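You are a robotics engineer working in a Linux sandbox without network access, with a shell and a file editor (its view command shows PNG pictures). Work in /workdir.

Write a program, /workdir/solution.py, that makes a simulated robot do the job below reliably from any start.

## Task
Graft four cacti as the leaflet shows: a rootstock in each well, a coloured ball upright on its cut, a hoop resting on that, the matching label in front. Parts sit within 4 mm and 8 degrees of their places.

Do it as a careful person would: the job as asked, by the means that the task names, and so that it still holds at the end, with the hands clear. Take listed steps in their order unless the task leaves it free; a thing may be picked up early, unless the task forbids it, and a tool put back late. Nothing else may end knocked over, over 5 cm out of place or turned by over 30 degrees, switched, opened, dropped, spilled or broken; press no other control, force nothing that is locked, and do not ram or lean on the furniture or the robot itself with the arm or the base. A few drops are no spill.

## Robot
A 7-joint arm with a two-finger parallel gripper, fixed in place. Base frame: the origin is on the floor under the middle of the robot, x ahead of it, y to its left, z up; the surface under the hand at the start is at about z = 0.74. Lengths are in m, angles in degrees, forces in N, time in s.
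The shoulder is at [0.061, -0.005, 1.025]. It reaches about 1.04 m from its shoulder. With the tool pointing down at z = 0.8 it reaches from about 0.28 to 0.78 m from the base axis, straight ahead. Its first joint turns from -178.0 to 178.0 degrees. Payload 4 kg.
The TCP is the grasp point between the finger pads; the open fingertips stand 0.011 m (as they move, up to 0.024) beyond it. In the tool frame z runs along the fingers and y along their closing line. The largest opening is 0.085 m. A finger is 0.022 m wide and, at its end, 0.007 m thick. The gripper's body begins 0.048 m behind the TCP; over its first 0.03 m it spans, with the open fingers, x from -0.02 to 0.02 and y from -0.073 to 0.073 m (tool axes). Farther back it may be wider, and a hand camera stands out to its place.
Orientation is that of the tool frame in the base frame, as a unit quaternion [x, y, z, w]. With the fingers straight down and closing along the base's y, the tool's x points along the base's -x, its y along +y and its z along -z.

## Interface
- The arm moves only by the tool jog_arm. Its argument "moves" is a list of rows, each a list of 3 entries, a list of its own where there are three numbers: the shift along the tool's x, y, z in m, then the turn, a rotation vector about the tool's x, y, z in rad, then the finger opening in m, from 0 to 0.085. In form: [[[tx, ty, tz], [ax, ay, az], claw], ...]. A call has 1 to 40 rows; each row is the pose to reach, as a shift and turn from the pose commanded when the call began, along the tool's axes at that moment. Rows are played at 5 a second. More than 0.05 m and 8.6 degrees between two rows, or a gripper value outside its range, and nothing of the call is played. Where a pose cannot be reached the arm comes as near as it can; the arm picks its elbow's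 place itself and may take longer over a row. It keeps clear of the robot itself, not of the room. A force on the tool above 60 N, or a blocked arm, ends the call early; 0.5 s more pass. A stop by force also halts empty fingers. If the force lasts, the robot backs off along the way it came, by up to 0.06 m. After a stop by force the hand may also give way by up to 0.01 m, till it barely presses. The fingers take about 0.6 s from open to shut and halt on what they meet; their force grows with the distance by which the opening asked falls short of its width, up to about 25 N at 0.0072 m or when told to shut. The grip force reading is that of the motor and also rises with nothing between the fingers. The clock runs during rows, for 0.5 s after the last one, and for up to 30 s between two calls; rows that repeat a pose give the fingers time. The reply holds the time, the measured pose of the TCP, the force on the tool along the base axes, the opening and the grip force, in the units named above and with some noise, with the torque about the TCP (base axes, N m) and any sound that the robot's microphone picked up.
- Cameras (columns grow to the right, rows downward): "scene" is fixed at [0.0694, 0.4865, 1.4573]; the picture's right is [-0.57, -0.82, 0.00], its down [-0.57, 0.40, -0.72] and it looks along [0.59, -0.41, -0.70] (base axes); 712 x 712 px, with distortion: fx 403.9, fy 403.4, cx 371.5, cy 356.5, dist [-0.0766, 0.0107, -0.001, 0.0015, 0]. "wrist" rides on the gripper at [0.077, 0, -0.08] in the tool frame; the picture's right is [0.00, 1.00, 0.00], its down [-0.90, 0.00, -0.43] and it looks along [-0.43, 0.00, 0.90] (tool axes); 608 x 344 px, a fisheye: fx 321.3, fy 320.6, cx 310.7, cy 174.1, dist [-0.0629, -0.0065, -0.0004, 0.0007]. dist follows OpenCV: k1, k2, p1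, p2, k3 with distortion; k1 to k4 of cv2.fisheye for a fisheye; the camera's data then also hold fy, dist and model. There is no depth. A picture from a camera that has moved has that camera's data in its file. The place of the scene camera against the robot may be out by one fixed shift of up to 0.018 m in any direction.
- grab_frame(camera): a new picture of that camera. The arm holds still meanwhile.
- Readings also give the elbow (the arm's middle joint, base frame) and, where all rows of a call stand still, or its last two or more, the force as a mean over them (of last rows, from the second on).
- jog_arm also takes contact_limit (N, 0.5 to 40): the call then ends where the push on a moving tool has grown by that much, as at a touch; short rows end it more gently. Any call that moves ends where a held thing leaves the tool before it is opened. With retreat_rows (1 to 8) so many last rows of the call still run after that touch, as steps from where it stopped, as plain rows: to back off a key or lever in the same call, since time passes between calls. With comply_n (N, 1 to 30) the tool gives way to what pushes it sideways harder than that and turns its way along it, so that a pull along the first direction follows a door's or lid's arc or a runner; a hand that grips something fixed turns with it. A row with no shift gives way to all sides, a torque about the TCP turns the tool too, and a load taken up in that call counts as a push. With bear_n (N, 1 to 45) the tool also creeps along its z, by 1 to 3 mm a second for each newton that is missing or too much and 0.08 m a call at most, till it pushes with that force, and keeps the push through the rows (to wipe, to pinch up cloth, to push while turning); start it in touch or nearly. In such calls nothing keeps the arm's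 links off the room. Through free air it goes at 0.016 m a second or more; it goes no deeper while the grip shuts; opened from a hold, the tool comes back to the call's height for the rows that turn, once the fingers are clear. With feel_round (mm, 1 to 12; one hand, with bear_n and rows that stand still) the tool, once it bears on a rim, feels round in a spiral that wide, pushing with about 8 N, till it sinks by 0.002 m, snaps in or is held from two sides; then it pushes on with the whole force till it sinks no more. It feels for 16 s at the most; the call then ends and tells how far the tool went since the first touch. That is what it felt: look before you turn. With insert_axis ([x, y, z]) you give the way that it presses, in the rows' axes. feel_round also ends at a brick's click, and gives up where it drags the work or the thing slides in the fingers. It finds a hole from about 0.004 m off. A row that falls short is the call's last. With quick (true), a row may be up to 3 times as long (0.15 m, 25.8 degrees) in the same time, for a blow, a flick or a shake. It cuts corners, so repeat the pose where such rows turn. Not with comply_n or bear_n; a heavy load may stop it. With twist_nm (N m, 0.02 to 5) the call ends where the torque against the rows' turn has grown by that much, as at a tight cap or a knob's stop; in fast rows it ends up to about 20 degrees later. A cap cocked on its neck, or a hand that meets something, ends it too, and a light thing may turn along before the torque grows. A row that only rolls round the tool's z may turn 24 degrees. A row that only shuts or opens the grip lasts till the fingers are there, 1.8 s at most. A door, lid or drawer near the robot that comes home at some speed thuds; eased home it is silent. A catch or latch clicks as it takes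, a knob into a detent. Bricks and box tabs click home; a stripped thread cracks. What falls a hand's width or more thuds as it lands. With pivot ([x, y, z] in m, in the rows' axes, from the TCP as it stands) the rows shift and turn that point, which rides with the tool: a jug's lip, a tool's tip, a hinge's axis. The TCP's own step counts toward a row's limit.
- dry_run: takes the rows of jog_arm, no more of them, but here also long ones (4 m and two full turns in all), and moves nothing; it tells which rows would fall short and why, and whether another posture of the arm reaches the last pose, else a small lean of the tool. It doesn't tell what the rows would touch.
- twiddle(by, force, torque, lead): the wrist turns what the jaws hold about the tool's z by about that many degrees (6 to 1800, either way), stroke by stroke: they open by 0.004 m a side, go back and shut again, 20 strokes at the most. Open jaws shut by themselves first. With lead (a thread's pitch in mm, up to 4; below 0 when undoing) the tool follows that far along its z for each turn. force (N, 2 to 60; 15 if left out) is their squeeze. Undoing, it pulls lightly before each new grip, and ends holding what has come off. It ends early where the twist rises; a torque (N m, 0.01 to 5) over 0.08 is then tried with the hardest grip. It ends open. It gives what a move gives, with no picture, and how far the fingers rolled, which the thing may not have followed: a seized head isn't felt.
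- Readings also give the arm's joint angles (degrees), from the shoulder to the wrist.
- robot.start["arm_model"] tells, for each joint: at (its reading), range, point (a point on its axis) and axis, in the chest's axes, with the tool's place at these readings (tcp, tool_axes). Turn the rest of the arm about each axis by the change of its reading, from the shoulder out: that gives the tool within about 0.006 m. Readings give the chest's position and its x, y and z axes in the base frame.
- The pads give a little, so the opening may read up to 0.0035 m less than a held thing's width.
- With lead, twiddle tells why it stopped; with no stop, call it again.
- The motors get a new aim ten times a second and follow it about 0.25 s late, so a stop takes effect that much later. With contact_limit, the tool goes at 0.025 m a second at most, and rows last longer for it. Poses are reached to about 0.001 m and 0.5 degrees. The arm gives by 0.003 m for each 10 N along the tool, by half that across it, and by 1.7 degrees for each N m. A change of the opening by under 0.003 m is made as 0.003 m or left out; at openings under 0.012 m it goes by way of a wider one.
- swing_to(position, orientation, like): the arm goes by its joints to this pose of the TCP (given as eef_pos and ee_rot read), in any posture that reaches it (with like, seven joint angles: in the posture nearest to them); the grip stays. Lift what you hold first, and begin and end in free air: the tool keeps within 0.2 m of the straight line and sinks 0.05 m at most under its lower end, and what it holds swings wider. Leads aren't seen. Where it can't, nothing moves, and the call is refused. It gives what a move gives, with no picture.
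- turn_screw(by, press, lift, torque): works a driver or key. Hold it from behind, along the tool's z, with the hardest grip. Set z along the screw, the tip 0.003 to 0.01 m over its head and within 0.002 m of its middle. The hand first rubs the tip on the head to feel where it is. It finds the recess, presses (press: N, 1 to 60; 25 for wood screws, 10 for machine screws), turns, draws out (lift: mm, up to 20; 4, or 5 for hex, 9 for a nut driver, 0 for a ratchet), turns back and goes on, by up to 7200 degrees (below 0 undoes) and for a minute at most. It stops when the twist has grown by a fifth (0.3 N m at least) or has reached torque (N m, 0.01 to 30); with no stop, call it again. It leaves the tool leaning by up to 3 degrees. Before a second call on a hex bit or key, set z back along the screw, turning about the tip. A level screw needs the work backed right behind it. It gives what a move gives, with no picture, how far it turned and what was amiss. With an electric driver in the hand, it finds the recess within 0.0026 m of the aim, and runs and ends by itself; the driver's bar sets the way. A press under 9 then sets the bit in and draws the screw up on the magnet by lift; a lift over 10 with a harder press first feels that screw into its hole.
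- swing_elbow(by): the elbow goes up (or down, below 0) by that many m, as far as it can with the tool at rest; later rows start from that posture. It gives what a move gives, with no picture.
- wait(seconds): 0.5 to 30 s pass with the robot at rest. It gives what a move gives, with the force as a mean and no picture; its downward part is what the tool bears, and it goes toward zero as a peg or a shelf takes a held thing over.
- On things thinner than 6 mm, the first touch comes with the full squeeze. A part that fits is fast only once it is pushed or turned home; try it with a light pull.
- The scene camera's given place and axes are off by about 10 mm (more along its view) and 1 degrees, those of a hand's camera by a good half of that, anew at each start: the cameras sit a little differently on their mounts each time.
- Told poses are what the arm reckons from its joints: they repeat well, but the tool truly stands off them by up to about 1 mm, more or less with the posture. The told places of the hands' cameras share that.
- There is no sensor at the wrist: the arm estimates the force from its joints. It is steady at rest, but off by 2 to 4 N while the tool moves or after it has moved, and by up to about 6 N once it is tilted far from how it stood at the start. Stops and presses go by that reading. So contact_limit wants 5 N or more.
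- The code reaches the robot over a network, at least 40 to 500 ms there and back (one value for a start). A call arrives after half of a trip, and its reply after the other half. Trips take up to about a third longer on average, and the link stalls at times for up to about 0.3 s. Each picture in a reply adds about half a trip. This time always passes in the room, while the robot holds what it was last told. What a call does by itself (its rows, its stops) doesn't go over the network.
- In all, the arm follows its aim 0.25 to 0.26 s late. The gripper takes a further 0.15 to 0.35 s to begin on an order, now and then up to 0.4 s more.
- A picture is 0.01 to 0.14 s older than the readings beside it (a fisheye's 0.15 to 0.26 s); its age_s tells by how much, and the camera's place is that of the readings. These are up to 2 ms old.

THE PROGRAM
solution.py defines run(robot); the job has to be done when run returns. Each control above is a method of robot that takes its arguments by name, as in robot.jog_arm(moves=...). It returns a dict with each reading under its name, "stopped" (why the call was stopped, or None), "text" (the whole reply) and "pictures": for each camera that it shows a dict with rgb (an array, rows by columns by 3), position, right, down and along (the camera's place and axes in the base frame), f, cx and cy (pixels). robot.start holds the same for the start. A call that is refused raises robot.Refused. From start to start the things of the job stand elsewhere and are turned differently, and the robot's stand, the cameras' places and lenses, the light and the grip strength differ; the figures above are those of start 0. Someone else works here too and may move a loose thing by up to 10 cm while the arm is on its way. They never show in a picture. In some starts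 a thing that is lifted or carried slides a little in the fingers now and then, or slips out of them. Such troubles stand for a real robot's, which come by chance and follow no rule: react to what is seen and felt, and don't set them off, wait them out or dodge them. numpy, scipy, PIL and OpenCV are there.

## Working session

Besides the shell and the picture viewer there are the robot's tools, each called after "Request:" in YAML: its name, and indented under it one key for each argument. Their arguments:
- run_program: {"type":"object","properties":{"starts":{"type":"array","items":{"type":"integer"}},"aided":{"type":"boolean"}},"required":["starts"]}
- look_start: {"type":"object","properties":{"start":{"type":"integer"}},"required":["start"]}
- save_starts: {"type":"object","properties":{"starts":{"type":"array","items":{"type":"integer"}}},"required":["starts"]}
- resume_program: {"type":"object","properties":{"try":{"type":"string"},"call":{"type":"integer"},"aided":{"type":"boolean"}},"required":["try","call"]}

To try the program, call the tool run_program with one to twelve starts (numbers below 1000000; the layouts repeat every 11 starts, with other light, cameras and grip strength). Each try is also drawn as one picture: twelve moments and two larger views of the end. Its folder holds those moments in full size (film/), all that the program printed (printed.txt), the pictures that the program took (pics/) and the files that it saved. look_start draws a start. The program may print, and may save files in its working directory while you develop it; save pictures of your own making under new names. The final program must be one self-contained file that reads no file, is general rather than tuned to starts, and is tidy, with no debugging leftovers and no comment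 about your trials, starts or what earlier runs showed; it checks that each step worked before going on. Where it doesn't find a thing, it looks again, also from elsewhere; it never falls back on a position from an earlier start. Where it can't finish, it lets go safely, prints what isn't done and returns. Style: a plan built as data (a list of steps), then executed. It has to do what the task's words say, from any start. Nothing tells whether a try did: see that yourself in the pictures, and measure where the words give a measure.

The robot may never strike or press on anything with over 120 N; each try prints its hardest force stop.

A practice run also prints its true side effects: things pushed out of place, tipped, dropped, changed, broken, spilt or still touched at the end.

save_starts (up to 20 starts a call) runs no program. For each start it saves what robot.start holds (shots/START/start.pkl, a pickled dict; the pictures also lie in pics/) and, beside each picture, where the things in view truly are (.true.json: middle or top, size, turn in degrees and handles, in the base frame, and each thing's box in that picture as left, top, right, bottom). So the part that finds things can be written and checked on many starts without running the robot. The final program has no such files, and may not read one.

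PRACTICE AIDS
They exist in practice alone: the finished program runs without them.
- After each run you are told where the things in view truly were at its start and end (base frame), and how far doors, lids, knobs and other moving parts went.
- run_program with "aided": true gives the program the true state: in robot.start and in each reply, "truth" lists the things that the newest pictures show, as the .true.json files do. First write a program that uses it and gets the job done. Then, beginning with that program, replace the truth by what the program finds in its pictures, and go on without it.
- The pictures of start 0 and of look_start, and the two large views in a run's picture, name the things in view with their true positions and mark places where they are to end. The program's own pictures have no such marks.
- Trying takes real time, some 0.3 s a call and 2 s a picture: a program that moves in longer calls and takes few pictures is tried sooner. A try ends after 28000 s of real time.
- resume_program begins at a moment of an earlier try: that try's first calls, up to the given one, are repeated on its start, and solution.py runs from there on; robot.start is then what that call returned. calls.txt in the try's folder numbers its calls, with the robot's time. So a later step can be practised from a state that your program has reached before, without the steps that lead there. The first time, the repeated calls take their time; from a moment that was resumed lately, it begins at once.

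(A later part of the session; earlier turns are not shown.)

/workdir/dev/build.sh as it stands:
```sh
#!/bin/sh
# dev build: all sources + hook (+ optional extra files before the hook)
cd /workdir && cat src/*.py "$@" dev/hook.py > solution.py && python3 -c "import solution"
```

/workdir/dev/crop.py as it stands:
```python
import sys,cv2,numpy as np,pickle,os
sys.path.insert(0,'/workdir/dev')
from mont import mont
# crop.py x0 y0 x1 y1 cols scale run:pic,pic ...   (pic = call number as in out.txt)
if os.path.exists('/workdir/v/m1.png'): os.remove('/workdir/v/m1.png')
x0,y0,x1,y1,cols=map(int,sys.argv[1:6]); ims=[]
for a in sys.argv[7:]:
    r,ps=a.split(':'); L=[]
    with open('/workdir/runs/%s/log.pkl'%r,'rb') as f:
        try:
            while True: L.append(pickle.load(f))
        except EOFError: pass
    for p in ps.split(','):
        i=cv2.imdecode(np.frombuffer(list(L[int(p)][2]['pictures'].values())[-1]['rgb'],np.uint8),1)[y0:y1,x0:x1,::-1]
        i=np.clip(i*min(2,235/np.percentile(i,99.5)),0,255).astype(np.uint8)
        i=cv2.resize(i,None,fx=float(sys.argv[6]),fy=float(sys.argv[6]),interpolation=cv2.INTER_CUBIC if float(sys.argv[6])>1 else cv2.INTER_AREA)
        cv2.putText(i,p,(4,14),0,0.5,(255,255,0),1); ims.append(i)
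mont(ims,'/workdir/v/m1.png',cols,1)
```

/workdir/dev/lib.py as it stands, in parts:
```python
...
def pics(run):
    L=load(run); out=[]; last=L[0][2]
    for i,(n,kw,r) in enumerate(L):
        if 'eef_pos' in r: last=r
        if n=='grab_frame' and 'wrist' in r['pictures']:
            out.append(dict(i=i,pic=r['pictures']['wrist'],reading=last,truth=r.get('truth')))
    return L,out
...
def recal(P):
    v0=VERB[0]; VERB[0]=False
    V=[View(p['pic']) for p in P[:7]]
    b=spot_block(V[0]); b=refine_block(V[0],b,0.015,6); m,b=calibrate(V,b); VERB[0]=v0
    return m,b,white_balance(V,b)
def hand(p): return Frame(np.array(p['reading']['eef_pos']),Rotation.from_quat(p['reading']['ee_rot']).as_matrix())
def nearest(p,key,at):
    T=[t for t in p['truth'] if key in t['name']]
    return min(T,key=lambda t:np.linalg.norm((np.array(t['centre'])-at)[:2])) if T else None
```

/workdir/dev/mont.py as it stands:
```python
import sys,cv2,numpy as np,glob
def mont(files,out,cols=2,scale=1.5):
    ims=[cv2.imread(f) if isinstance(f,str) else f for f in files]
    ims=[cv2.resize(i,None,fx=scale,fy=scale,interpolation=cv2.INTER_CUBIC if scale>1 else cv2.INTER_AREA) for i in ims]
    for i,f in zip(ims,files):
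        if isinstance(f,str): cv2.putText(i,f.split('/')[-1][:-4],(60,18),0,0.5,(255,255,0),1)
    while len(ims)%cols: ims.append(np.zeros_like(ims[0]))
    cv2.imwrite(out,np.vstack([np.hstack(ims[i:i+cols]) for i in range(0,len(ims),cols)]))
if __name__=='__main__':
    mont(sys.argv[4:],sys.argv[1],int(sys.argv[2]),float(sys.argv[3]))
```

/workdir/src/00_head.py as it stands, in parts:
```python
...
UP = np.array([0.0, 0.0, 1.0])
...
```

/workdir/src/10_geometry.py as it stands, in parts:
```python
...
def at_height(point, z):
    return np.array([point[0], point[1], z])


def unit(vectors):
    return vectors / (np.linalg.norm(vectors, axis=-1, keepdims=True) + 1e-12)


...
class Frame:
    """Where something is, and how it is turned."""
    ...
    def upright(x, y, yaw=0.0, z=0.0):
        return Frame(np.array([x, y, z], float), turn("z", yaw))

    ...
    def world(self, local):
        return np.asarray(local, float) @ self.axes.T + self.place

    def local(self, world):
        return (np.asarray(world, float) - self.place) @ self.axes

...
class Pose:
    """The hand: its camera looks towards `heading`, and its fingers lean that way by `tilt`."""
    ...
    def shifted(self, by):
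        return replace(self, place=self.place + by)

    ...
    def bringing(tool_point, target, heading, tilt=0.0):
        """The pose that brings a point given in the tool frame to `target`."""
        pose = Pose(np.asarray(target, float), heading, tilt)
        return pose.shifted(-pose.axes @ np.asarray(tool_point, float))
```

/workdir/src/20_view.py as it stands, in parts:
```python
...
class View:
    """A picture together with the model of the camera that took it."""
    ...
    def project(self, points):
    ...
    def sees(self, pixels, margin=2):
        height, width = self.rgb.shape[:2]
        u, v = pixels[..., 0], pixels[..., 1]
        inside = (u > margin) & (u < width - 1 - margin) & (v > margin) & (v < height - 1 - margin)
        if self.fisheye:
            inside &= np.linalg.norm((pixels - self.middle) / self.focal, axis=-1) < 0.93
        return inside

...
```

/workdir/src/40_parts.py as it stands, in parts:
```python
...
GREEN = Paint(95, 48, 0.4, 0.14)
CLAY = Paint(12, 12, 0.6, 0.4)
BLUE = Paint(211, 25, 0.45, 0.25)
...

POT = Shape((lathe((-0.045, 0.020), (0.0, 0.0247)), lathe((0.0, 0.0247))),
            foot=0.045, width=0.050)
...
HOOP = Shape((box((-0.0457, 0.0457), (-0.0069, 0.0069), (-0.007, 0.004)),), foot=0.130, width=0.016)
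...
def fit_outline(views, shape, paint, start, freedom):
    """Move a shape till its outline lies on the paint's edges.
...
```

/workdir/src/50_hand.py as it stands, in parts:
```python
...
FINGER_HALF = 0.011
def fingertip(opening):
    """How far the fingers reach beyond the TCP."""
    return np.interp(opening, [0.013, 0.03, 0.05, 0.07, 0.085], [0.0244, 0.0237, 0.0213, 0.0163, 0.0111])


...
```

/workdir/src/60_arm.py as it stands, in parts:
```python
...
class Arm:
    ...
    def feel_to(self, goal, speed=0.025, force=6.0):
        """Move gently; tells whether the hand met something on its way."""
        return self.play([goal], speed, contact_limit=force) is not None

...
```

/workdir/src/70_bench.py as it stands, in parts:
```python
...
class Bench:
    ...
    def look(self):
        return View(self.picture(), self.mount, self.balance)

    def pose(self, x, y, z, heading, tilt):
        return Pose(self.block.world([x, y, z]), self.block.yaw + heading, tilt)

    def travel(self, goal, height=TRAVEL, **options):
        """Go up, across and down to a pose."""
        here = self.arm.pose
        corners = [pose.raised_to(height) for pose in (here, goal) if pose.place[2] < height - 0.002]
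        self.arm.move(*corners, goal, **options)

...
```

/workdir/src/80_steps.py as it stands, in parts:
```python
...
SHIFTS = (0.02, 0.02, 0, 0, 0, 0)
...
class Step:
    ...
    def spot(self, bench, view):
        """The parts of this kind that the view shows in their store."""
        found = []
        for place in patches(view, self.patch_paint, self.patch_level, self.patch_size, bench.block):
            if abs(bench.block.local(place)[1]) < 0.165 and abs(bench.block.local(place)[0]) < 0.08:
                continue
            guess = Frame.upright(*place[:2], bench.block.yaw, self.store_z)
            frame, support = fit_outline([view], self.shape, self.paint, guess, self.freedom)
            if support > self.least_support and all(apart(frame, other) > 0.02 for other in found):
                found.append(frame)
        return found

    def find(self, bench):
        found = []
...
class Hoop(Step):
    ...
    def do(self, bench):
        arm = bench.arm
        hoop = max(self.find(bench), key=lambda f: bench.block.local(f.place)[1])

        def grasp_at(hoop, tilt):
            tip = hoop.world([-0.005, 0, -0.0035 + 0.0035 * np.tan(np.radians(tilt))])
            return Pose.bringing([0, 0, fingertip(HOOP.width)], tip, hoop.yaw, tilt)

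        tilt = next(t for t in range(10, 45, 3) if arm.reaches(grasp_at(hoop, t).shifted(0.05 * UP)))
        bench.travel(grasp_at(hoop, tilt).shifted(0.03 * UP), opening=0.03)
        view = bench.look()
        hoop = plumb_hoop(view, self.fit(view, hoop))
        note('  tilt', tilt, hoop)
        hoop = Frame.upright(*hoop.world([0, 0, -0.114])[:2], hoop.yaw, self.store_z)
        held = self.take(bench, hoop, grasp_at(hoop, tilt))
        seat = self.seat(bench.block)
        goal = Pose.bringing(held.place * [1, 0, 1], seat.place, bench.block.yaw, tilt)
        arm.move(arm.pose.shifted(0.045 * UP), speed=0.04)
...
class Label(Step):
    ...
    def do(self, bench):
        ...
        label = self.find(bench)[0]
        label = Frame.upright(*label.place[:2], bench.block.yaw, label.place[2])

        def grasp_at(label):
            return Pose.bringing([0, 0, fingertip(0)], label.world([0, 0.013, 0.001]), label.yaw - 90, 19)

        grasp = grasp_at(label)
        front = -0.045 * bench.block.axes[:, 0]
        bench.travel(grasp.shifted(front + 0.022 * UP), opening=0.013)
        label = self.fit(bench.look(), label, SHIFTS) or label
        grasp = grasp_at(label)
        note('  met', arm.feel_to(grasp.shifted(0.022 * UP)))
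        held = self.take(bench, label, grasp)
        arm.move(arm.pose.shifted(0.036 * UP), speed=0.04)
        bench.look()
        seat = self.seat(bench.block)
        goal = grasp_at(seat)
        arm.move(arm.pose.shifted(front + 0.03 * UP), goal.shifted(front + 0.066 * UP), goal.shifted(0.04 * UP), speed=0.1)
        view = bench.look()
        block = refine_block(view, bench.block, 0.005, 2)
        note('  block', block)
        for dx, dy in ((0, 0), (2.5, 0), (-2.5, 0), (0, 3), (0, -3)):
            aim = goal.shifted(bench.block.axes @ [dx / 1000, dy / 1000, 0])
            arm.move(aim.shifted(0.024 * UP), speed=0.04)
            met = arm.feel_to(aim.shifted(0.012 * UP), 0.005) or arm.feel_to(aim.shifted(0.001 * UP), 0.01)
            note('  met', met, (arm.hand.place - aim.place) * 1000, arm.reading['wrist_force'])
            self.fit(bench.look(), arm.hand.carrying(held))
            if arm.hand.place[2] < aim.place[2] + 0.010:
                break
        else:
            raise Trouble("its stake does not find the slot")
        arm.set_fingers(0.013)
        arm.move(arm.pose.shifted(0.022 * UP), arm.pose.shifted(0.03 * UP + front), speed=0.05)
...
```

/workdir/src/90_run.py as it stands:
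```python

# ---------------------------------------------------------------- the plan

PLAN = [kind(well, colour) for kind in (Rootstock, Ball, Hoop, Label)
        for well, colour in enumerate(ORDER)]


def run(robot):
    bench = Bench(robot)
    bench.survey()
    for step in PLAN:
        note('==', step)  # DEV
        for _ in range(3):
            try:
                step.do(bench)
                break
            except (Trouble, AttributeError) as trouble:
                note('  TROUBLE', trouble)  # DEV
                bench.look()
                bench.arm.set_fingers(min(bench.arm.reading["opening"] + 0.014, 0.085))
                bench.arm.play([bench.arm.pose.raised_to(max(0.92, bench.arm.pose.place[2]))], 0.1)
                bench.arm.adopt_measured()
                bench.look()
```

```bash
cd /workdir; cat > dev/sum.py <<'E'
import sys,re,glob,collections
for d in sorted(sum([glob.glob('/workdir/runs/'+a+('' if 'start' in a else '_*')) for a in sys.argv[1:]],[])):
    out=[]; step=''; pic=0
    for l in open(d+'/out.txt'):
        if l.startswith('=='): step=''.join(w[0] for w in l.split()[-4:-3])+l.split()[-1]
        m=re.search(r'\[pic (\d+)',l)
        if m: pic=m.group(1)
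        if re.search(r'TROUBLE|\[call|Error|refused|!!',l): out.append('%s@%s %s'%(step,pic,l.strip().replace('TROUBLE ','')[:90]))
    print(d.split('/')[-1],*out[:14],'...' if len(out)>14 else '',sep=' | ')
E
python3 dev/sum.py 010; for s in 1 3 4 5 6; do awk '/^== /{n++} n>=9' runs/010_start$s/out.txt | grep -E '==|met .*\[' | sed -E 's/== .*/|/; s/ *met (T|F)[a-z]* \[ *[^ ]+ +[^ ]+ +([^ ]*\.[0-9]?)[0-9]* *\].*/\1\2/' | tr '\n' ' '; echo; done
```

```text
010_start1 | h1@180 [call 181] None stopped in row 5: the held thing left the tool; the commanded pose is now  | h1@180 it slipped out of the fingers | h4@259 [call 260] None stopped in row 7: the held thing left the tool; the commanded pose is now  | h4@259 it slipped out of the fingers | l2@320 [call 321] thud stopped in row 6: the held thing left the tool; the commanded pose is now  | l2@320 it slipped out of the fingers | l2@332 it is not found | l2@342 it is not found | l3@358 [call 359] None stopped in row 6: the held thing left the tool; the commanded pose is now  | l3@358 it slipped out of the fingers | l3@370 it is not found | l3@380 it is not found | 
010_start2 | r1@22 it has been moved | r2@52 it has been moved | r2@62 it has been moved | r2@72 it has been moved | r3@82 it has been moved | r3@92 it has been moved | r3@102 it has been moved | r4@112 it has been moved | r4@122 it has been moved | r4@132 it has been moved | b2@177 [call 180] thud None | b3@196 [call 199] thud None | b4@203 a pose is out of reach | b4@210 a pose is out of reach | ...
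010_start3 | 
010_start4 | 
010_start5 | b2@121 it has been moved | 
010_start6 | 
| T-0.1 | T-0.1 | T-0.3 | T-0.3 | F0.4 | | | F0.8 
| T0.0 | T0.0 | T-0.1 | T-0.0 | F0.8 | F1.1 | F0.4 | F0.7 
| T-0.1 | T-0.1 | T0.1 | T-0.0 | F1.3 | F1.6 | F0.7 | F1.2 
| T-0.2 | T0.1 | T0.2 | T0.0 | F1.1 | F0.8 | F1.5 | F0.5 
| T0.1 | T0.1 | T-0.1 | T-0.0 | F1.5 | F1.3 | F0.9 | F1.3 
```

```bash
cd /workdir && cat > dev/slides.py <<'E'
exec(open('/workdir/dev/lib.py').read())
# true in-hand drift between consecutive pictures while something is held
for d in sorted(sum([glob.glob('/workdir/runs/'+a+('' if 'start' in a else '_*')) for a in sys.argv[1:]],[])):
    run=d.split('/')[-1]; L,P=pics(run); prev=None; out=[]
    for p in P:
        r=p['reading']; h=hand(p)
        if r['grasp_force']<5 or not p['truth']: prev=None; continue
        key,off=('root',0) if r['opening']>.04 else ('ball',-.002) if r['opening']>.025 else ('hoop',.062) if r['opening']>.01 else ('label',.02)
        t=nearest(p,key,h.place)
        if t is None: continue
        loc=h.local(t['centre'])*1e3
        if prev is not None and (np.linalg.norm(loc-prev[0])>2.2 or abs(t['tilt']-prev[1])>1): out.append('%s@%d %s tilt %d>%d'%(key,p['i'],(loc-prev[0]).round(1),prev[1],t['tilt']))
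        prev=(loc,t['tilt'])
    print(run,*out,sep=' | ')
E
python3 dev/slides.py 010_start1 010_start3 010_start4 010_start5 010_start6; grep -E '^(179|181|183|258|260|317|319|321|355|357|359) ' runs/010_start1/moves.txt | sed -E 's/\] \[[^]]*\]/]/' | cut -c1-110; sed -n '/well 2/,+22p' runs/010_start2/out.txt | head -8 | cut -c1-200; grep -A9 'orange ball' runs/010_start2/out.txt | cut -c1-150; head -12 runs/010_start2/out.txt | grep calib
```

```text
010_start1 | label@322 [ 36.  -19.3 101.4] tilt 0>90 | label@360 [ 21.9 -20.8 105.7] tilt 0>90
010_start3
010_start4
010_start5
010_start6
179 jog_arm 333.5 [0.5688, -0.4512, 0.8954] [0.3, 0.0, 0.5] 0.0161 38.8  
181 jog_arm 335.4 [0.5686, -0.4515, 0.9292] [-1.1, -0.4, 0.2] 0.0019 0.0  stopped in row 5: the held thing lef
183 jog_arm 337.5 [0.5687, -0.4515, 0.9292] [-1.2, -0.8, -0.3] 0.0161 0.1  
258 jog_arm 461.9 [0.5574, -0.6009, 0.8933] [0.0, 0.2, 0.5] 0.0161 38.6  
260 jog_arm 464.1 [0.5577, -0.6011, 0.9386] [-1.0, -0.4, -0.2] 0.0012 0.1  stopped in row 7: the held thing le
317 jog_arm 578.3 [0.4842, -0.5788, 0.8269] [0.1, -2.0, 0.4] 0.0024 33.4  
319 jog_arm 580.6 [0.4843, -0.5789, 0.8624] [0.6, -0.8, -1.1] 0.0024 33.0  
321 jog_arm 582.5 [0.4403, -0.578, 0.893] [0.4, -1.4, -0.5] 0.0 28.5 thud stopped in row 6: the held thing lef
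355 jog_arm 636.2 [0.4878, -0.4295, 0.8259] [-0.2, -1.4, 0.9] 0.0024 33.4  
357 jog_arm 638.6 [0.4873, -0.4291, 0.862] [-0.4, -1.4, -1.1] 0.0024 33.1  
359 jog_arm 640.7 [0.4436, -0.4264, 0.8919] [1.2, -2.2, 0.0] 0.0 27.2  stopped in row 6: the held thing left t
== the rootstock at well 2
  [pic 48]
  [pic 50]
  found [F(0.7027 -0.2965 0.7850 y-53.9 l0.0), F(0.7697 -0.3591 0.7850 y-53.9 l0.0), F(0.7190 -0.4479 0.7850 y-53.9 l0.0)]
  grasp P(0.7027 -0.2949 0.7939 h90.0 t-10.0)
  [pic 52]
   fit F(0.7050 -0.2981 0.7850 y-53.9 l0.0) 0.1833 moved [ 2.3264 -1.5822  0.    ] TRUE-est [0.  1.1 0. ] yaw -130.0 tilt 0
  TROUBLE it has been moved
== the orange ball at well 4
  [pic 203]
  found [F(0.7144 -0.4429 0.7510 y-53.9 l0.0), F(0.5229 -0.2629 0.7510 y-53.9 l0.0)]
  TROUBLE a pose is out of reach
  [pic 205]
  [pic 208]
  [pic 210]
  found [F(0.7140 -0.4417 0.7510 y-53.9 l0.0), F(0.5227 -0.2624 0.7510 y-53.9 l0.0), F(0.7648 -0.3580 0.7510 y-53.9 l0.0)]
  TROUBLE a pose is out of reach
  [pic 212]
calib [-3.5  2.9 -2.3] [-0.49  0.43 -0.81] F(0.4079 -0.4659 0.0000 y-53.9 l0.0) [12, 11, 6, 12, 6, 11, 9] 0.3261
```

```bash
cd /workdir && python3 dev/crop.py 0 0 608 344 3 1.0 010_start2:22,52,203 010_start1:316,320,324
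```

```text
Traceback (most recent call last):
  File "/workdir/dev/crop.py", line 14, in <module>
    i=cv2.imdecode(np.frombuffer(list(L[int(p)][2]['pictures'].values())[-1]['rgb'],np.uint8),1)[y0:y1,x0:x1,::-1]
                                 ~~~~~~~~~~~~~~~~~~~~~~~~~~~~~~~~~~~~~~~^^^^
IndexError: list index out of range
```

View /workdir/v/m1.png

```text
The path /workdir/v/m1.png does not exist. Please provide a valid path.
```

```bash
cd /workdir && python3 dev/crop.py 0 0 608 344 3 1.0 010_start2:22,52 010_start1:314,320,325,363 2>/dev/null || (grep -A22 'yellow label' runs/010_start1/out.txt | grep pic | tr '\n' ' '; python3 dev/crop.py 0 0 608 344 3 1.0 010_start2:22,52 010_start1:313,320,325,363)
```

```text
  [pic 310]   [pic 313]   [pic 316]   [pic 318]   [pic 320]   [pic 322]   [pic 325]   [pic 328]   [pic 330]   [pic 332]   [pic 333]   [pic 336] 
```

View /workdir/v/m1.png

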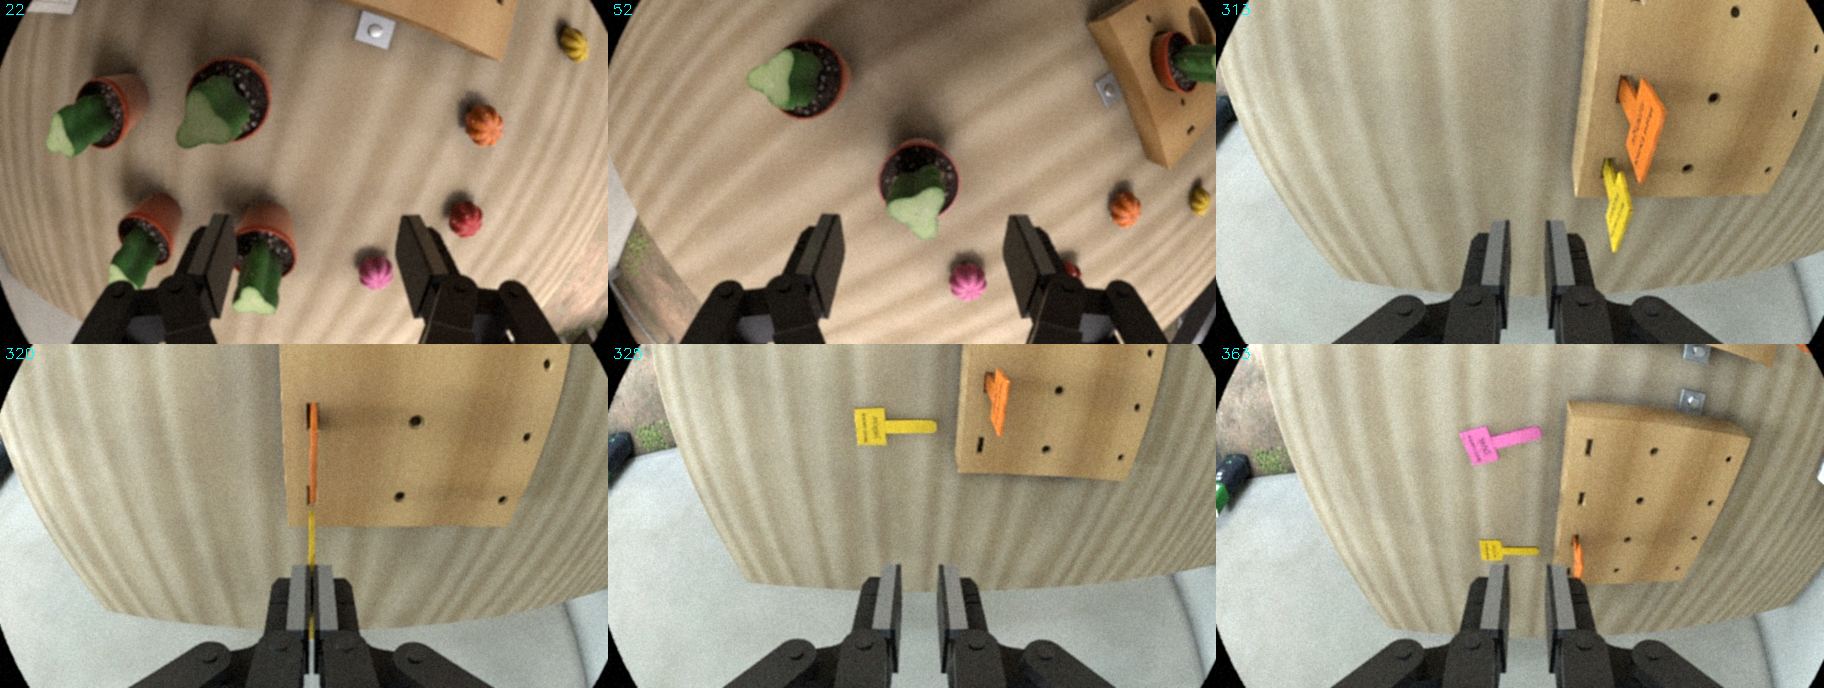

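```bash
cd /workdir && cat > dev/pots.py <<'E'
exec(open('/workdir/dev/lib.py').read())
from multiprocessing import Pool
def job(run):
    cv2.setNumThreads(1)
    L,P=pics(run); m,b,g=recal(P); out=[]; rng=np.random.default_rng(0)
    for p in P[7:45]:
        v=View(p['pic'],m,g)
        for t in p['truth']:
            c=np.array(t['centre']); px=v.project(c); d=c-v.place
            if 'root' in t['name'] and c[2]<.787 and v.sees(px,30) and (px[1]<215 or abs(px[0]-305)<25) and np.linalg.norm(d)<.33:
                f,s=fit_outline([v],POT,CLAY,Frame.upright(*(c[:2]+rng.normal(0,.003,2)),0,c[2]),SHIFTS)
                u=unit(at_height(d,0)); e=(f.place-c)*1e3
                out.append((int(run.split('start')[1]),p['i'],np.degrees(np.arccos(-unit(d)[2])),np.linalg.norm(d),s,e@u,np.cross(u,e)[2]))
    return out
R=np.array(sum(Pool(2).map(job,['010_start%d'%s for s in range(1,7)]),[]))
for near in (0,1):
  for lo,hi in ((0,15),(15,25),(25,35),(35,70)):
    r=R[(R[:,2]>=lo)&(R[:,2]<hi)&((R[:,3]<.15)==near)]
    if len(r): print('near' if near else 'far',lo,hi,len(r),'support',np.percentile(r[:,4],[0,5,20,50]).round(2),'err',r[:,5:].mean(0).round(1),r[:,5:].std(0).round(1),abs(r[:,5:]).max(0).round(1),'worst',r[r[:,4].argmin(),:2])
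E
export OMP_NUM_THREADS=1; python3 dev/pots.py; echo; sed -i 's/CLAY = Paint(12, 12, 0.6, 0.4)/CLAY = Paint(10, 14, 0.55, 0.3)/' src/40_parts.py; python3 dev/pots.py
```

```text
far 0 15 9 support [0.22 0.22 0.22 0.32] err [-1.3  0. ] [0.7 0.2] [1.8 0.5] worst [ 2. 56.]
far 15 25 44 support [0.18 0.22 0.34 0.65] err [-0.8  0.1] [0.7 1.4] [3.3 8.5] worst [ 2. 52.]
far 25 35 66 support [0.41 0.5  0.56 0.6 ] err [-1.6 -0.2] [0.8 0.4] [4.1 1.4] worst [ 1. 22.]
far 35 70 56 support [0.   0.09 0.46 0.52] err [-2.1 -0.6] [2.8 2. ] [17.3  9.6] worst [ 3. 28.]
near 25 35 2 support [0.67 0.67 0.67 0.68] err [-1.6  0.4] [0.  0.1] [1.6 0.4] worst [ 5. 26.]
near 35 70 48 support [0.34 0.38 0.41 0.45] err [-0.7 -0. ] [0.9 0.3] [2.2 0.7] worst [ 1. 86.]

far 0 15 9 support [0.63 0.65 0.67 0.71] err [-1.1  0. ] [0.8 0.2] [1.8 0.5] worst [ 2. 56.]
far 15 25 44 support [0.64 0.65 0.66 0.68] err [-0.8  0.1] [0.7 1.4] [3.2 8.5] worst [ 2. 73.]
far 25 35 66 support [0.57 0.59 0.61 0.64] err [-1.4 -0.2] [0.8 0.4] [3.8 1.4] worst [ 2. 48.]
far 35 70 56 support [0.06 0.09 0.45 0.53] err [-1.4 -0.7] [2.  2.4] [11.4 12.7] worst [ 3. 28.]
near 25 35 2 support [0.66 0.66 0.66 0.67] err [-1.6  0.4] [0. 0.] [1.6 0.4] worst [ 5. 26.]
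near 35 70 48 support [0.39 0.43 0.48 0.51] err [-0.4 -0. ] [0.8 0.3] [1.9 0.8] worst [ 1. 24.]
```

```bash
cd /workdir && export OMP_NUM_THREADS=1; sed -i 's/lathe((-0.045, 0.020), /lathe((-0.045, 0.021), /' src/40_parts.py; python3 dev/pots.py | cut -c1-100; python3 - <<'E'
s=open('src/80_steps.py').read()
s=s.replace('''            tip = hoop.world([-0.005, 0, -0.0035 + 0.0035 * np.tan(np.radians(tilt))])
            return Pose.bringing([0, 0, fingertip(HOOP.width)], tip, hoop.yaw, tilt)
''','''            lean = np.radians(tilt)
            ahead = 0.012 + 0.012 * np.tan(lean) + FINGER_HALF / np.cos(lean)
            return Pose.bringing([0, 0, 0.007], hoop.world([-ahead, 0, 0]), hoop.yaw, tilt)
''')
s=s.replace("grasp_at(hoop, tilt).shifted(0.03 * UP), opening=0.03","grasp_at(hoop, tilt).shifted(0.04 * UP), opening=0.034")
s=s.replace("Pose.bringing([0, 0, fingertip(0)], label.world([0, 0.013, 0.001])","Pose.bringing([0, 0, fingertip(0)], label.world([0, 0.011, -0.007])")
s=s.replace("0.022 * UP","0.03 * UP").replace("arm.feel_to(aim.shifted(0.001 * UP), 0.01)","arm.feel_to(aim.shifted(0.004 * UP), 0.01)")
s=s.replace('''                found.append(frame)
        return found
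''','''                found.append(frame)
                supports.append(support)
        return [found[i] for i in np.argsort(supports)[::-1]]
''').replace('''        found = []
        for place in patches''','''        found, supports = [], []
        for place in patches''')
open('src/80_steps.py','w').write(s)
s=open('src/90_run.py').read()
s+='''    bench.travel(bench.pose(-0.1, 0, 1.02, 10, 15), opening=0.085)
    bench.look()
'''
open('src/90_run.py','w').write(s)
E
dev/build.sh
```

```text
far 0 15 9 support [0.65 0.65 0.66 0.68] err [-1.  0.] [0.8 0.2] [1.8 0.5] worst [ 2. 56.]
far 15 25 44 support [0.56 0.57 0.58 0.63] err [-0.8  0.1] [0.7 1.4] [3.2 8.6] worst [ 1. 40.]
far 25 35 66 support [0.5  0.53 0.56 0.58] err [-1.4 -0.2] [0.9 0.4] [3.9 1.4] worst [ 5. 48.]
far 35 70 56 support [0.05 0.1  0.43 0.5 ] err [-0.9 -0.9] [2.  2.6] [10.8 12.6] worst [ 3. 28.]
near 25 35 2 support [0.58 0.58 0.58 0.58] err [-1.4  0.4] [0. 0.] [1.4 0.4] worst [ 5. 24.]
near 35 70 48 support [0.34 0.38 0.43 0.5 ] err [ 0.2 -0.1] [1.1 0.4] [2.2 1. ] worst [ 6. 26.]
```

Request:
run_program:
  starts: [1,2,7,8,9,10,11,12]
  aided: true

```text
start 1: the program ran to its end; ended at 866 s after 503 calls; force stops 0; side effects: none; picture: runs/011_start1/film.png
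truly, at the start (base frame, m): potted rootstock middle [0.683, -0.02, 0.785], turned 15.0 degrees; red cactus ball middle [0.474, 0.1, 0.753], turned -82.0 degrees; grafting hoop middle [0.577, -0.455, 0.812], turned -1.0 degrees; red plant label middle [0.486, -0.501, 0.782], turned -91.0 degrees; potted rootstock middle [0.582, 0.05, 0.785], turned -82.0 degrees; yellow cactus ball middle [0.414, -0.012, 0.753], turned -102.0 degrees; grafting hoop middle [0.576, -0.504, 0.812], turned -1.0 degrees; potted rootstock middle [0.772, 0.04, 0.785], turned -104.0 degrees; pink cactus ball middle [0.56, 0.2, 0.753], turned 105.0 degrees; grafting hoop middle [0.575, -0.554, 0.812], turned -1.0 degrees; pink plant label middle [0.487, -0.451, 0.782], turned -91.0 degrees; potted rootstock middle [0.69, 0.11, 0.785], turned -77.0 degrees; orange cactus ball middle [0.587, 0.127, 0.753], turned -53.0 degrees; grafting hoop middle [0.574, -0.604, 0.812], turned -1.0 degrees; orange plant label middle [0.485, -0.551, 0.782], turned -91.0 degrees
truly, at the end (base frame, m): potted rootstock middle [0.577, -0.153, 0.795], turned 15.0 degrees; red cactus ball middle [0.581, -0.069, 0.853], turned -61.0 degrees; grafting hoop middle [0.581, -0.071, 0.818], turned -1.0 degrees; red plant label middle [0.514, -0.071, 0.788], turned -91.0 degrees; potted rootstock middle [0.58, -0.072, 0.795], turned -102.0 degrees; yellow cactus ball middle [0.576, -0.155, 0.853], turned -88.0 degrees; grafting hoop middle [0.59, -0.187, 0.807], turned 8.0 degrees; yellow plant label middle [0.512, -0.151, 0.788], turned -91.0 degrees; potted rootstock middle [0.575, -0.314, 0.795], turned -134.0 degrees; pink cactus ball middle [0.619, -0.285, 0.791], turned 78.0 degrees; grafting hoop middle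 [0.573, -0.215, 0.787], turned -12.0 degrees; pink plant label middle [0.421, -0.558, 0.754], turned -100.0 degrees; potted rootstock middle [0.576, -0.233, 0.795], turned -109.0 degrees; orange cactus ball middle [0.576, -0.315, 0.853], turned -32.0 degrees; grafting hoop middle [0.579, -0.155, 0.818], turned -1.0 degrees; orange plant label middle [0.511, -0.325, 0.808], turned -91.0 degrees

start 2: the program ran to its end; ended at 630 s after 358 calls; force stops 0; side effects: none; picture: runs/011_start2/film.png
truly, at the start (base frame, m): potted rootstock middle [0.632, -0.327, 0.785], turned 116.0 degrees; red cactus ball middle [0.574, -0.196, 0.753], turned 39.0 degrees; grafting hoop middle [0.198, -0.622, 0.812], turned -54.0 degrees; red plant label middle [0.107, -0.577, 0.782], turned -144.0 degrees; potted rootstock middle [0.705, -0.297, 0.785], turned -130.0 degrees; yellow cactus ball middle [0.392, -0.263, 0.753], turned -132.0 degrees; grafting hoop middle [0.158, -0.652, 0.812], turned -54.0 degrees; yellow plant label middle [0.025, -0.636, 0.782], turned -144.0 degrees; potted rootstock middle [0.718, -0.447, 0.785], turned -142.0 degrees; pink cactus ball middle [0.664, -0.202, 0.753], turned -143.0 degrees; grafting hoop middle [0.117, -0.681, 0.812], turned -54.0 degrees; pink plant label middle [0.147, -0.548, 0.782], turned -144.0 degrees; potted rootstock middle [0.773, -0.361, 0.785], turned 113.0 degrees; orange cactus ball middle [0.523, -0.262, 0.753], turned -146.0 degrees; grafting hoop middle [0.076, -0.71, 0.812], turned -54.0 degrees; orange plant label middle [0.066, -0.606, 0.782], turned -144.0 degrees
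truly, at the end (base frame, m): potted rootstock middle [0.507, -0.395, 0.795], turned 106.0 degrees; red cactus ball middle [0.505, -0.396, 0.853], turned 55.0 degrees; grafting hoop middle [0.505, -0.396, 0.818], turned -54.0 degrees; red plant label middle [0.467, -0.342, 0.788], turned -144.0 degrees; potted rootstock middle [0.442, -0.442, 0.795], turned -179.0 degrees; yellow cactus ball middle [0.441, -0.442, 0.853], turned -116.0 degrees; grafting hoop middle [0.44, -0.442, 0.818], turned -54.0 degrees; yellow plant label middle [0.402, -0.389, 0.788], turned -144.0 degrees; potted rootstock middle [0.375, -0.49, 0.795], turned -112.0 degrees; pink cactus ball middle [0.375, -0.488, 0.853], turned -127.0 degrees; grafting hoop middle [0.375, -0.489, 0.818], turned -54.0 degrees; pink plant label middle [0.337, -0.436, 0.788], turned -144.0 degrees; potted rootstock middle [0.309, -0.536, 0.795], turned 123.0 degrees; orange cactus ball middle [0.31, -0.536, 0.853], turned 150.0 degrees; grafting hoop middle [0.31, -0.536, 0.818], turned -54.0 degrees; orange plant label middle [0.273, -0.482, 0.788], turned -144.0 degrees

start 7: the program ran to its end; ended at 671 s after 405 calls; force stops 0; side effects: none; picture: runs/011_start7/film.png
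truly, at the start (base frame, m): potted rootstock middle [0.624, 0.231, 0.785], turned -112.0 degrees; red cactus ball middle [0.514, 0.338, 0.753], turned -78.0 degrees; grafting hoop middle [0.654, -0.265, 0.812], turned 4.0 degrees; red plant label middle [0.568, -0.32, 0.782], turned -86.0 degrees; potted rootstock middle [0.627, 0.379, 0.785], turned -38.0 degrees; yellow cactus ball middle [0.429, 0.139, 0.753], turned -104.0 degrees; grafting hoop middle [0.658, -0.315, 0.812], turned 4.0 degrees; yellow plant label middle [0.575, -0.42, 0.782], turned -86.0 degrees; potted rootstock middle [0.751, 0.274, 0.785], turned -69.0 degrees; pink cactus ball middle [0.467, 0.445, 0.753], turned -123.0 degrees; grafting hoop middle [0.661, -0.365, 0.812], turned 4.0 degrees; pink plant label middle [0.564, -0.27, 0.782], turned -86.0 degrees; potted rootstock middle [0.754, 0.378, 0.785], turned -106.0 degrees; orange cactus ball middle [0.423, 0.24, 0.753], turned -123.0 degrees; grafting hoop middle [0.665, -0.415, 0.812], turned 4.0 degrees; orange plant label middle [0.571, -0.37, 0.782], turned -86.0 degrees
truly, at the end (base frame, m): potted rootstock middle [0.621, 0.117, 0.795], turned -122.0 degrees; red cactus ball middle [0.62, 0.115, 0.853], turned -63.0 degrees; grafting hoop middle [0.606, 0.128, 0.787], turned 19.0 degrees; red plant label middle [0.554, 0.11, 0.788], turned -86.0 degrees; potted rootstock middle [0.627, 0.034, 0.795], turned -68.0 degrees; yellow cactus ball middle [0.727, 0.03, 0.753], turned 59.0 degrees; grafting hoop middle [0.62, 0.114, 0.818], turned 4.0 degrees; yellow plant label middle [0.562, 0.03, 0.788], turned -86.0 degrees; potted rootstock middle [0.632, -0.046, 0.795], turned -40.0 degrees; pink cactus ball middle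 [0.633, -0.043, 0.853], turned 169.0 degrees; grafting hoop middle [0.627, 0.035, 0.812], turned 4.0 degrees; pink plant label middle [0.566, -0.049, 0.788], turned -86.0 degrees; potted rootstock middle [0.638, -0.126, 0.795], turned -95.0 degrees; orange cactus ball middle [0.638, -0.125, 0.853], turned -107.0 degrees; grafting hoop middle [0.632, -0.046, 0.818], turned 4.0 degrees; orange plant label middle [0.574, -0.13, 0.788], turned -86.0 degrees

start 8: the program ran to its end; ended at 754 s after 360 calls; force stops 0; side effects: none; picture: runs/011_start8/film.png
truly, at the start (base frame, m): potted rootstock middle [0.621, 0.067, 0.785], turned -117.0 degrees; red cactus ball middle [0.484, 0.23, 0.753], turned -127.0 degrees; grafting hoop middle [0.533, -0.427, 0.812], turned -9.0 degrees; red plant label middle [0.437, -0.46, 0.782], turned -99.0 degrees; potted rootstock middle [0.651, 0.166, 0.785], turned -90.0 degrees; yellow cactus ball middle [0.444, 0.078, 0.753], turned 107.0 degrees; grafting hoop middle [0.525, -0.476, 0.812], turned -9.0 degrees; yellow plant label middle [0.421, -0.559, 0.782], turned -99.0 degrees; potted rootstock middle [0.703, -0.006, 0.785], turned -95.0 degrees; pink cactus ball middle [0.579, 0.256, 0.753], turned -122.0 degrees; grafting hoop middle [0.517, -0.525, 0.812], turned -9.0 degrees; pink plant label middle [0.445, -0.411, 0.782], turned -99.0 degrees; potted rootstock middle [0.741, 0.176, 0.785], turned 143.0 degrees; orange cactus ball middle [0.543, 0.1, 0.753], turned -96.0 degrees; grafting hoop middle [0.509, -0.575, 0.812], turned -9.0 degrees; orange plant label middle [0.429, -0.509, 0.782], turned -99.0 degrees
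truly, at the end (base frame, m): potted rootstock middle [0.589, -0.048, 0.795], turned -137.0 degrees; red cactus ball middle [0.587, -0.05, 0.853], turned 163.0 degrees; grafting hoop middle [0.588, -0.049, 0.818], turned -9.0 degrees; red plant label middle [0.523, -0.039, 0.788], turned -99.0 degrees; potted rootstock middle [0.576, -0.128, 0.795], turned -79.0 degrees; yellow cactus ball middle [0.575, -0.129, 0.853], turned 43.0 degrees; grafting hoop middle [0.575, -0.129, 0.818], turned -9.0 degrees; yellow plant label middle [0.51, -0.117, 0.788], turned -99.0 degrees; potted rootstock middle [0.564, -0.206, 0.795], turned -95.0 degrees; pink cactus ball middle [0.562, -0.209, 0.853], turned 169.0 degrees; grafting hoop middle [0.562, -0.207, 0.818], turned -9.0 degrees; pink plant label middle [0.497, -0.197, 0.788], turned -99.0 degrees; potted rootstock middle [0.55, -0.287, 0.795], turned 93.0 degrees; orange cactus ball middle [0.551, -0.287, 0.853], turned -75.0 degrees; grafting hoop middle [0.551, -0.286, 0.818], turned -9.0 degrees; orange plant label middle [0.485, -0.276, 0.788], turned -99.0 degrees

start 9: the program ran to its end; ended at 752 s after 449 calls; force stops 0; side effects: none; picture: runs/011_start9/film.png
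truly, at the start (base frame, m): potted rootstock middle [0.765, 0.01, 0.785], turned -131.0 degrees; red cactus ball middle [0.626, 0.108, 0.753], turned -100.0 degrees; grafting hoop middle [0.542, -0.381, 0.812], turned -10.0 degrees; red plant label middle [0.445, -0.412, 0.782], turned -100.0 degrees; potted rootstock middle [0.646, 0.195, 0.785], turned -80.0 degrees; yellow cactus ball middle [0.549, 0.118, 0.753], turned 4.0 degrees; grafting hoop middle [0.533, -0.43, 0.812], turned -10.0 degrees; yellow plant label middle [0.427, -0.51, 0.782], turned -100.0 degrees; potted rootstock middle [0.725, 0.107, 0.785], turned 52.0 degrees; pink cactus ball middle [0.695, 0.331, 0.753], turned -103.0 degrees; grafting hoop middle [0.524, -0.479, 0.812], turned -10.0 degrees; pink plant label middle [0.454, -0.363, 0.782], turned -100.0 degrees; potted rootstock middle [0.854, 0.117, 0.785], turned 62.0 degrees; orange cactus ball middle [0.448, 0.108, 0.753], turned -133.0 degrees; grafting hoop middle [0.515, -0.528, 0.812], turned -10.0 degrees; orange plant label middle [0.436, -0.461, 0.782], turned -100.0 degrees
truly, at the end (base frame, m): potted rootstock middle [0.59, -0.084, 0.795], turned -133.0 degrees; red cactus ball middle [0.606, -0.002, 0.853], turned -80.0 degrees; grafting hoop middle [0.607, -0.002, 0.818], turned -10.0 degrees; red plant label middle [0.541, 0.008, 0.788], turned -100.0 degrees; potted rootstock middle [0.606, -0.002, 0.795], turned -100.0 degrees; yellow cactus ball middle [0.593, -0.084, 0.853], turned 19.0 degrees; grafting hoop middle [0.585, -0.144, 0.787], turned -15.0 degrees; yellow plant label middle [0.527, -0.07, 0.788], turned -100.0 degrees; potted rootstock middle [0.576, -0.163, 0.795], turned 100.0 degrees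; pink cactus ball middle [0.695, 0.331, 0.753], turned -103.0 degrees; grafting hoop middle [0.436, -0.045, 0.751], turned 155.0 degrees; pink plant label middle [0.511, -0.15, 0.788], turned -100.0 degrees; potted rootstock middle [0.561, -0.241, 0.795], turned 82.0 degrees; orange cactus ball middle [0.563, -0.241, 0.853], turned -112.0 degrees; grafting hoop middle [0.581, -0.102, 0.787], turned -9.0 degrees; orange plant label middle [0.498, -0.228, 0.788], turned -100.0 degrees

start 10: the program ran to its end; ended at 706 s after 350 calls; force stops 0; side effects: none; picture: runs/011_start10/film.png
truly, at the start (base frame, m): potted rootstock middle [0.615, 0.065, 0.785], turned -97.0 degrees; red cactus ball middle [0.426, 0.084, 0.753], turned -90.0 degrees; grafting hoop middle [0.567, -0.428, 0.812], turned -4.0 degrees; red plant label middle [0.473, -0.469, 0.782], turned -94.0 degrees; potted rootstock middle [0.624, 0.209, 0.785], turned -123.0 degrees; yellow cactus ball middle [0.484, 0.059, 0.753], turned -127.0 degrees; grafting hoop middle [0.563, -0.478, 0.812], turned -4.0 degrees; yellow plant label middle [0.466, -0.569, 0.782], turned -94.0 degrees; potted rootstock middle [0.719, 0.008, 0.785], turned 79.0 degrees; pink cactus ball middle [0.638, 0.3, 0.753], turned 145.0 degrees; grafting hoop middle [0.559, -0.527, 0.812], turned -4.0 degrees; pink plant label middle [0.477, -0.419, 0.782], turned -94.0 degrees; potted rootstock middle [0.704, 0.138, 0.785], turned -86.0 degrees; orange cactus ball middle [0.623, 0.128, 0.753], turned -125.0 degrees; grafting hoop middle [0.555, -0.577, 0.812], turned -4.0 degrees; orange plant label middle [0.47, -0.519, 0.782], turned -94.0 degrees
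truly, at the end (base frame, m): potted rootstock middle [0.59, -0.045, 0.795], turned -108.0 degrees; red cactus ball middle [0.59, -0.048, 0.853], turned -64.0 degrees; grafting hoop middle [0.59, -0.046, 0.818], turned -4.0 degrees; red plant label middle [0.524, -0.041, 0.788], turned -94.0 degrees; potted rootstock middle [0.584, -0.125, 0.795], turned -154.0 degrees; yellow cactus ball middle [0.584, -0.127, 0.853], turned -71.0 degrees; grafting hoop middle [0.584, -0.127, 0.818], turned -4.0 degrees; yellow plant label middle [0.519, -0.122, 0.788], turned -94.0 degrees; potted rootstock middle [0.574, -0.285, 0.795], turned 49.0 degrees; pink cactus ball middle [0.578, -0.207, 0.853], turned 161.0 degrees; grafting hoop middle [0.578, -0.206, 0.818], turned -4.0 degrees; pink plant label middle [0.513, -0.202, 0.788], turned -94.0 degrees; potted rootstock middle [0.579, -0.205, 0.795], turned -116.0 degrees; orange cactus ball middle [0.572, -0.286, 0.853], turned -109.0 degrees; grafting hoop middle [0.574, -0.286, 0.818], turned -4.0 degrees; orange plant label middle [0.506, -0.281, 0.788], turned -95.0 degrees

start 11: the program ran to its end; ended at 783 s after 455 calls; force stops 0; side effects: none; picture: runs/011_start11/film.png
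truly, at the start (base frame, m): potted rootstock middle [0.776, -0.052, 0.785], turned -69.0 degrees; red cactus ball middle [0.553, 0.107, 0.753], turned -122.0 degrees; grafting hoop middle [0.553, -0.415, 0.812], turned -13.0 degrees; red plant label middle [0.455, -0.442, 0.782], turned -103.0 degrees; potted rootstock middle [0.714, 0.206, 0.785], turned -80.0 degrees; yellow cactus ball middle [0.619, 0.06, 0.753], turned -114.0 degrees; grafting hoop middle [0.542, -0.464, 0.812], turned -13.0 degrees; yellow plant label middle [0.432, -0.539, 0.782], turned -103.0 degrees; potted rootstock middle [0.782, 0.088, 0.785], turned -95.0 degrees; pink cactus ball middle [0.577, 0.167, 0.753], turned -79.0 degrees; grafting hoop middle [0.53, -0.513, 0.812], turned -13.0 degrees; pink plant label middle [0.466, -0.393, 0.782], turned -103.0 degrees; potted rootstock middle [0.842, 0.152, 0.785], turned -110.0 degrees; orange cactus ball middle [0.538, 0.05, 0.753], turned -127.0 degrees; grafting hoop middle [0.519, -0.561, 0.812], turned -13.0 degrees; orange plant label middle [0.443, -0.49, 0.782], turned -103.0 degrees
truly, at the end (base frame, m): potted rootstock middle [0.618, -0.12, 0.795], turned -51.0 degrees; red cactus ball middle [0.634, -0.042, 0.853], turned -106.0 degrees; grafting hoop middle [0.535, -0.047, 0.779], turned -78.0 degrees; red plant label middle [0.571, -0.027, 0.788], turned -103.0 degrees; potted rootstock middle [0.635, -0.04, 0.795], turned -101.0 degrees; yellow cactus ball middle [0.712, -0.149, 0.756], turned -161.0 degrees; grafting hoop middle [0.635, -0.042, 0.818], turned -13.0 degrees; yellow plant label middle [0.553, -0.105, 0.788], turned -103.0 degrees; potted rootstock middle [0.885, 0.027, 0.764], turned 119.0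 degrees; pink cactus ball middle [0.597, -0.199, 0.853], turned -61.0 degrees; grafting hoop middle [0.617, -0.118, 0.812], turned -13.0 degrees; pink plant label middle [0.535, -0.183, 0.788], turned -103.0 degrees; potted rootstock middle [0.598, -0.199, 0.795], turned -110.0 degrees; orange cactus ball middle [0.579, -0.277, 0.763], turned -80.0 degrees; grafting hoop middle [0.598, -0.199, 0.818], turned -13.0 degrees; orange plant label middle [0.517, -0.261, 0.788], turned -103.0 degrees

start 12: the program ran to its end; ended at 774 s after 380 calls; force stops 0; side effects: none; picture: runs/011_start12/film.png
truly, at the start (base frame, m): potted rootstock middle [0.683, -0.02, 0.785], turned 15.0 degrees; red cactus ball middle [0.474, 0.1, 0.753], turned -82.0 degrees; grafting hoop middle [0.577, -0.455, 0.812], turned -1.0 degrees; red plant label middle [0.486, -0.501, 0.782], turned -91.0 degrees; potted rootstock middle [0.582, 0.05, 0.785], turned -82.0 degrees; yellow cactus ball middle [0.414, -0.012, 0.753], turned -102.0 degrees; grafting hoop middle [0.576, -0.504, 0.812], turned -1.0 degrees; yellow plant label middle [0.484, -0.601, 0.782], turned -91.0 degrees; potted rootstock middle [0.772, 0.04, 0.785], turned -104.0 degrees; pink cactus ball middle [0.56, 0.2, 0.753], turned 105.0 degrees; grafting hoop middle [0.575, -0.554, 0.812], turned -1.0 degrees; pink plant label middle [0.487, -0.451, 0.782], turned -91.0 degrees; potted rootstock middle [0.69, 0.11, 0.785], turned -77.0 degrees; orange cactus ball middle [0.587, 0.127, 0.753], turned -53.0 degrees; grafting hoop middle [0.574, -0.604, 0.812], turned -1.0 degrees; orange plant label middle [0.485, -0.551, 0.782], turned -91.0 degrees
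truly, at the end (base frame, m): potted rootstock middle [0.58, -0.151, 0.795], turned 15.0 degrees; red cactus ball middle [0.58, -0.073, 0.853], turned -63.0 degrees; grafting hoop middle [0.581, -0.073, 0.818], turned -1.0 degrees; red plant label middle [0.514, -0.071, 0.788], turned -91.0 degrees; potted rootstock middle [0.581, -0.071, 0.795], turned -92.0 degrees; yellow cactus ball middle [0.579, -0.153, 0.853], turned -83.0 degrees; grafting hoop middle [0.578, -0.153, 0.818], turned -1.0 degrees; yellow plant label middle [0.513, -0.151, 0.788], turned -91.0 degrees; potted rootstock middle [0.575, -0.313, 0.795], turned -134.0 degrees; pink cactus ball middle [0.577, -0.233, 0.853], turned 124.0 degrees; grafting hoop middle [0.577, -0.233, 0.818], turned -1.0 degrees; pink plant label middle [0.511, -0.232, 0.788], turned -91.0 degrees; potted rootstock middle [0.577, -0.232, 0.795], turned -107.0 degrees; orange cactus ball middle [0.575, -0.313, 0.853], turned -34.0 degrees; grafting hoop middle [0.575, -0.314, 0.818], turned -1.0 degrees; orange plant label middle [0.51, -0.311, 0.788], turned -91.0 degrees
```

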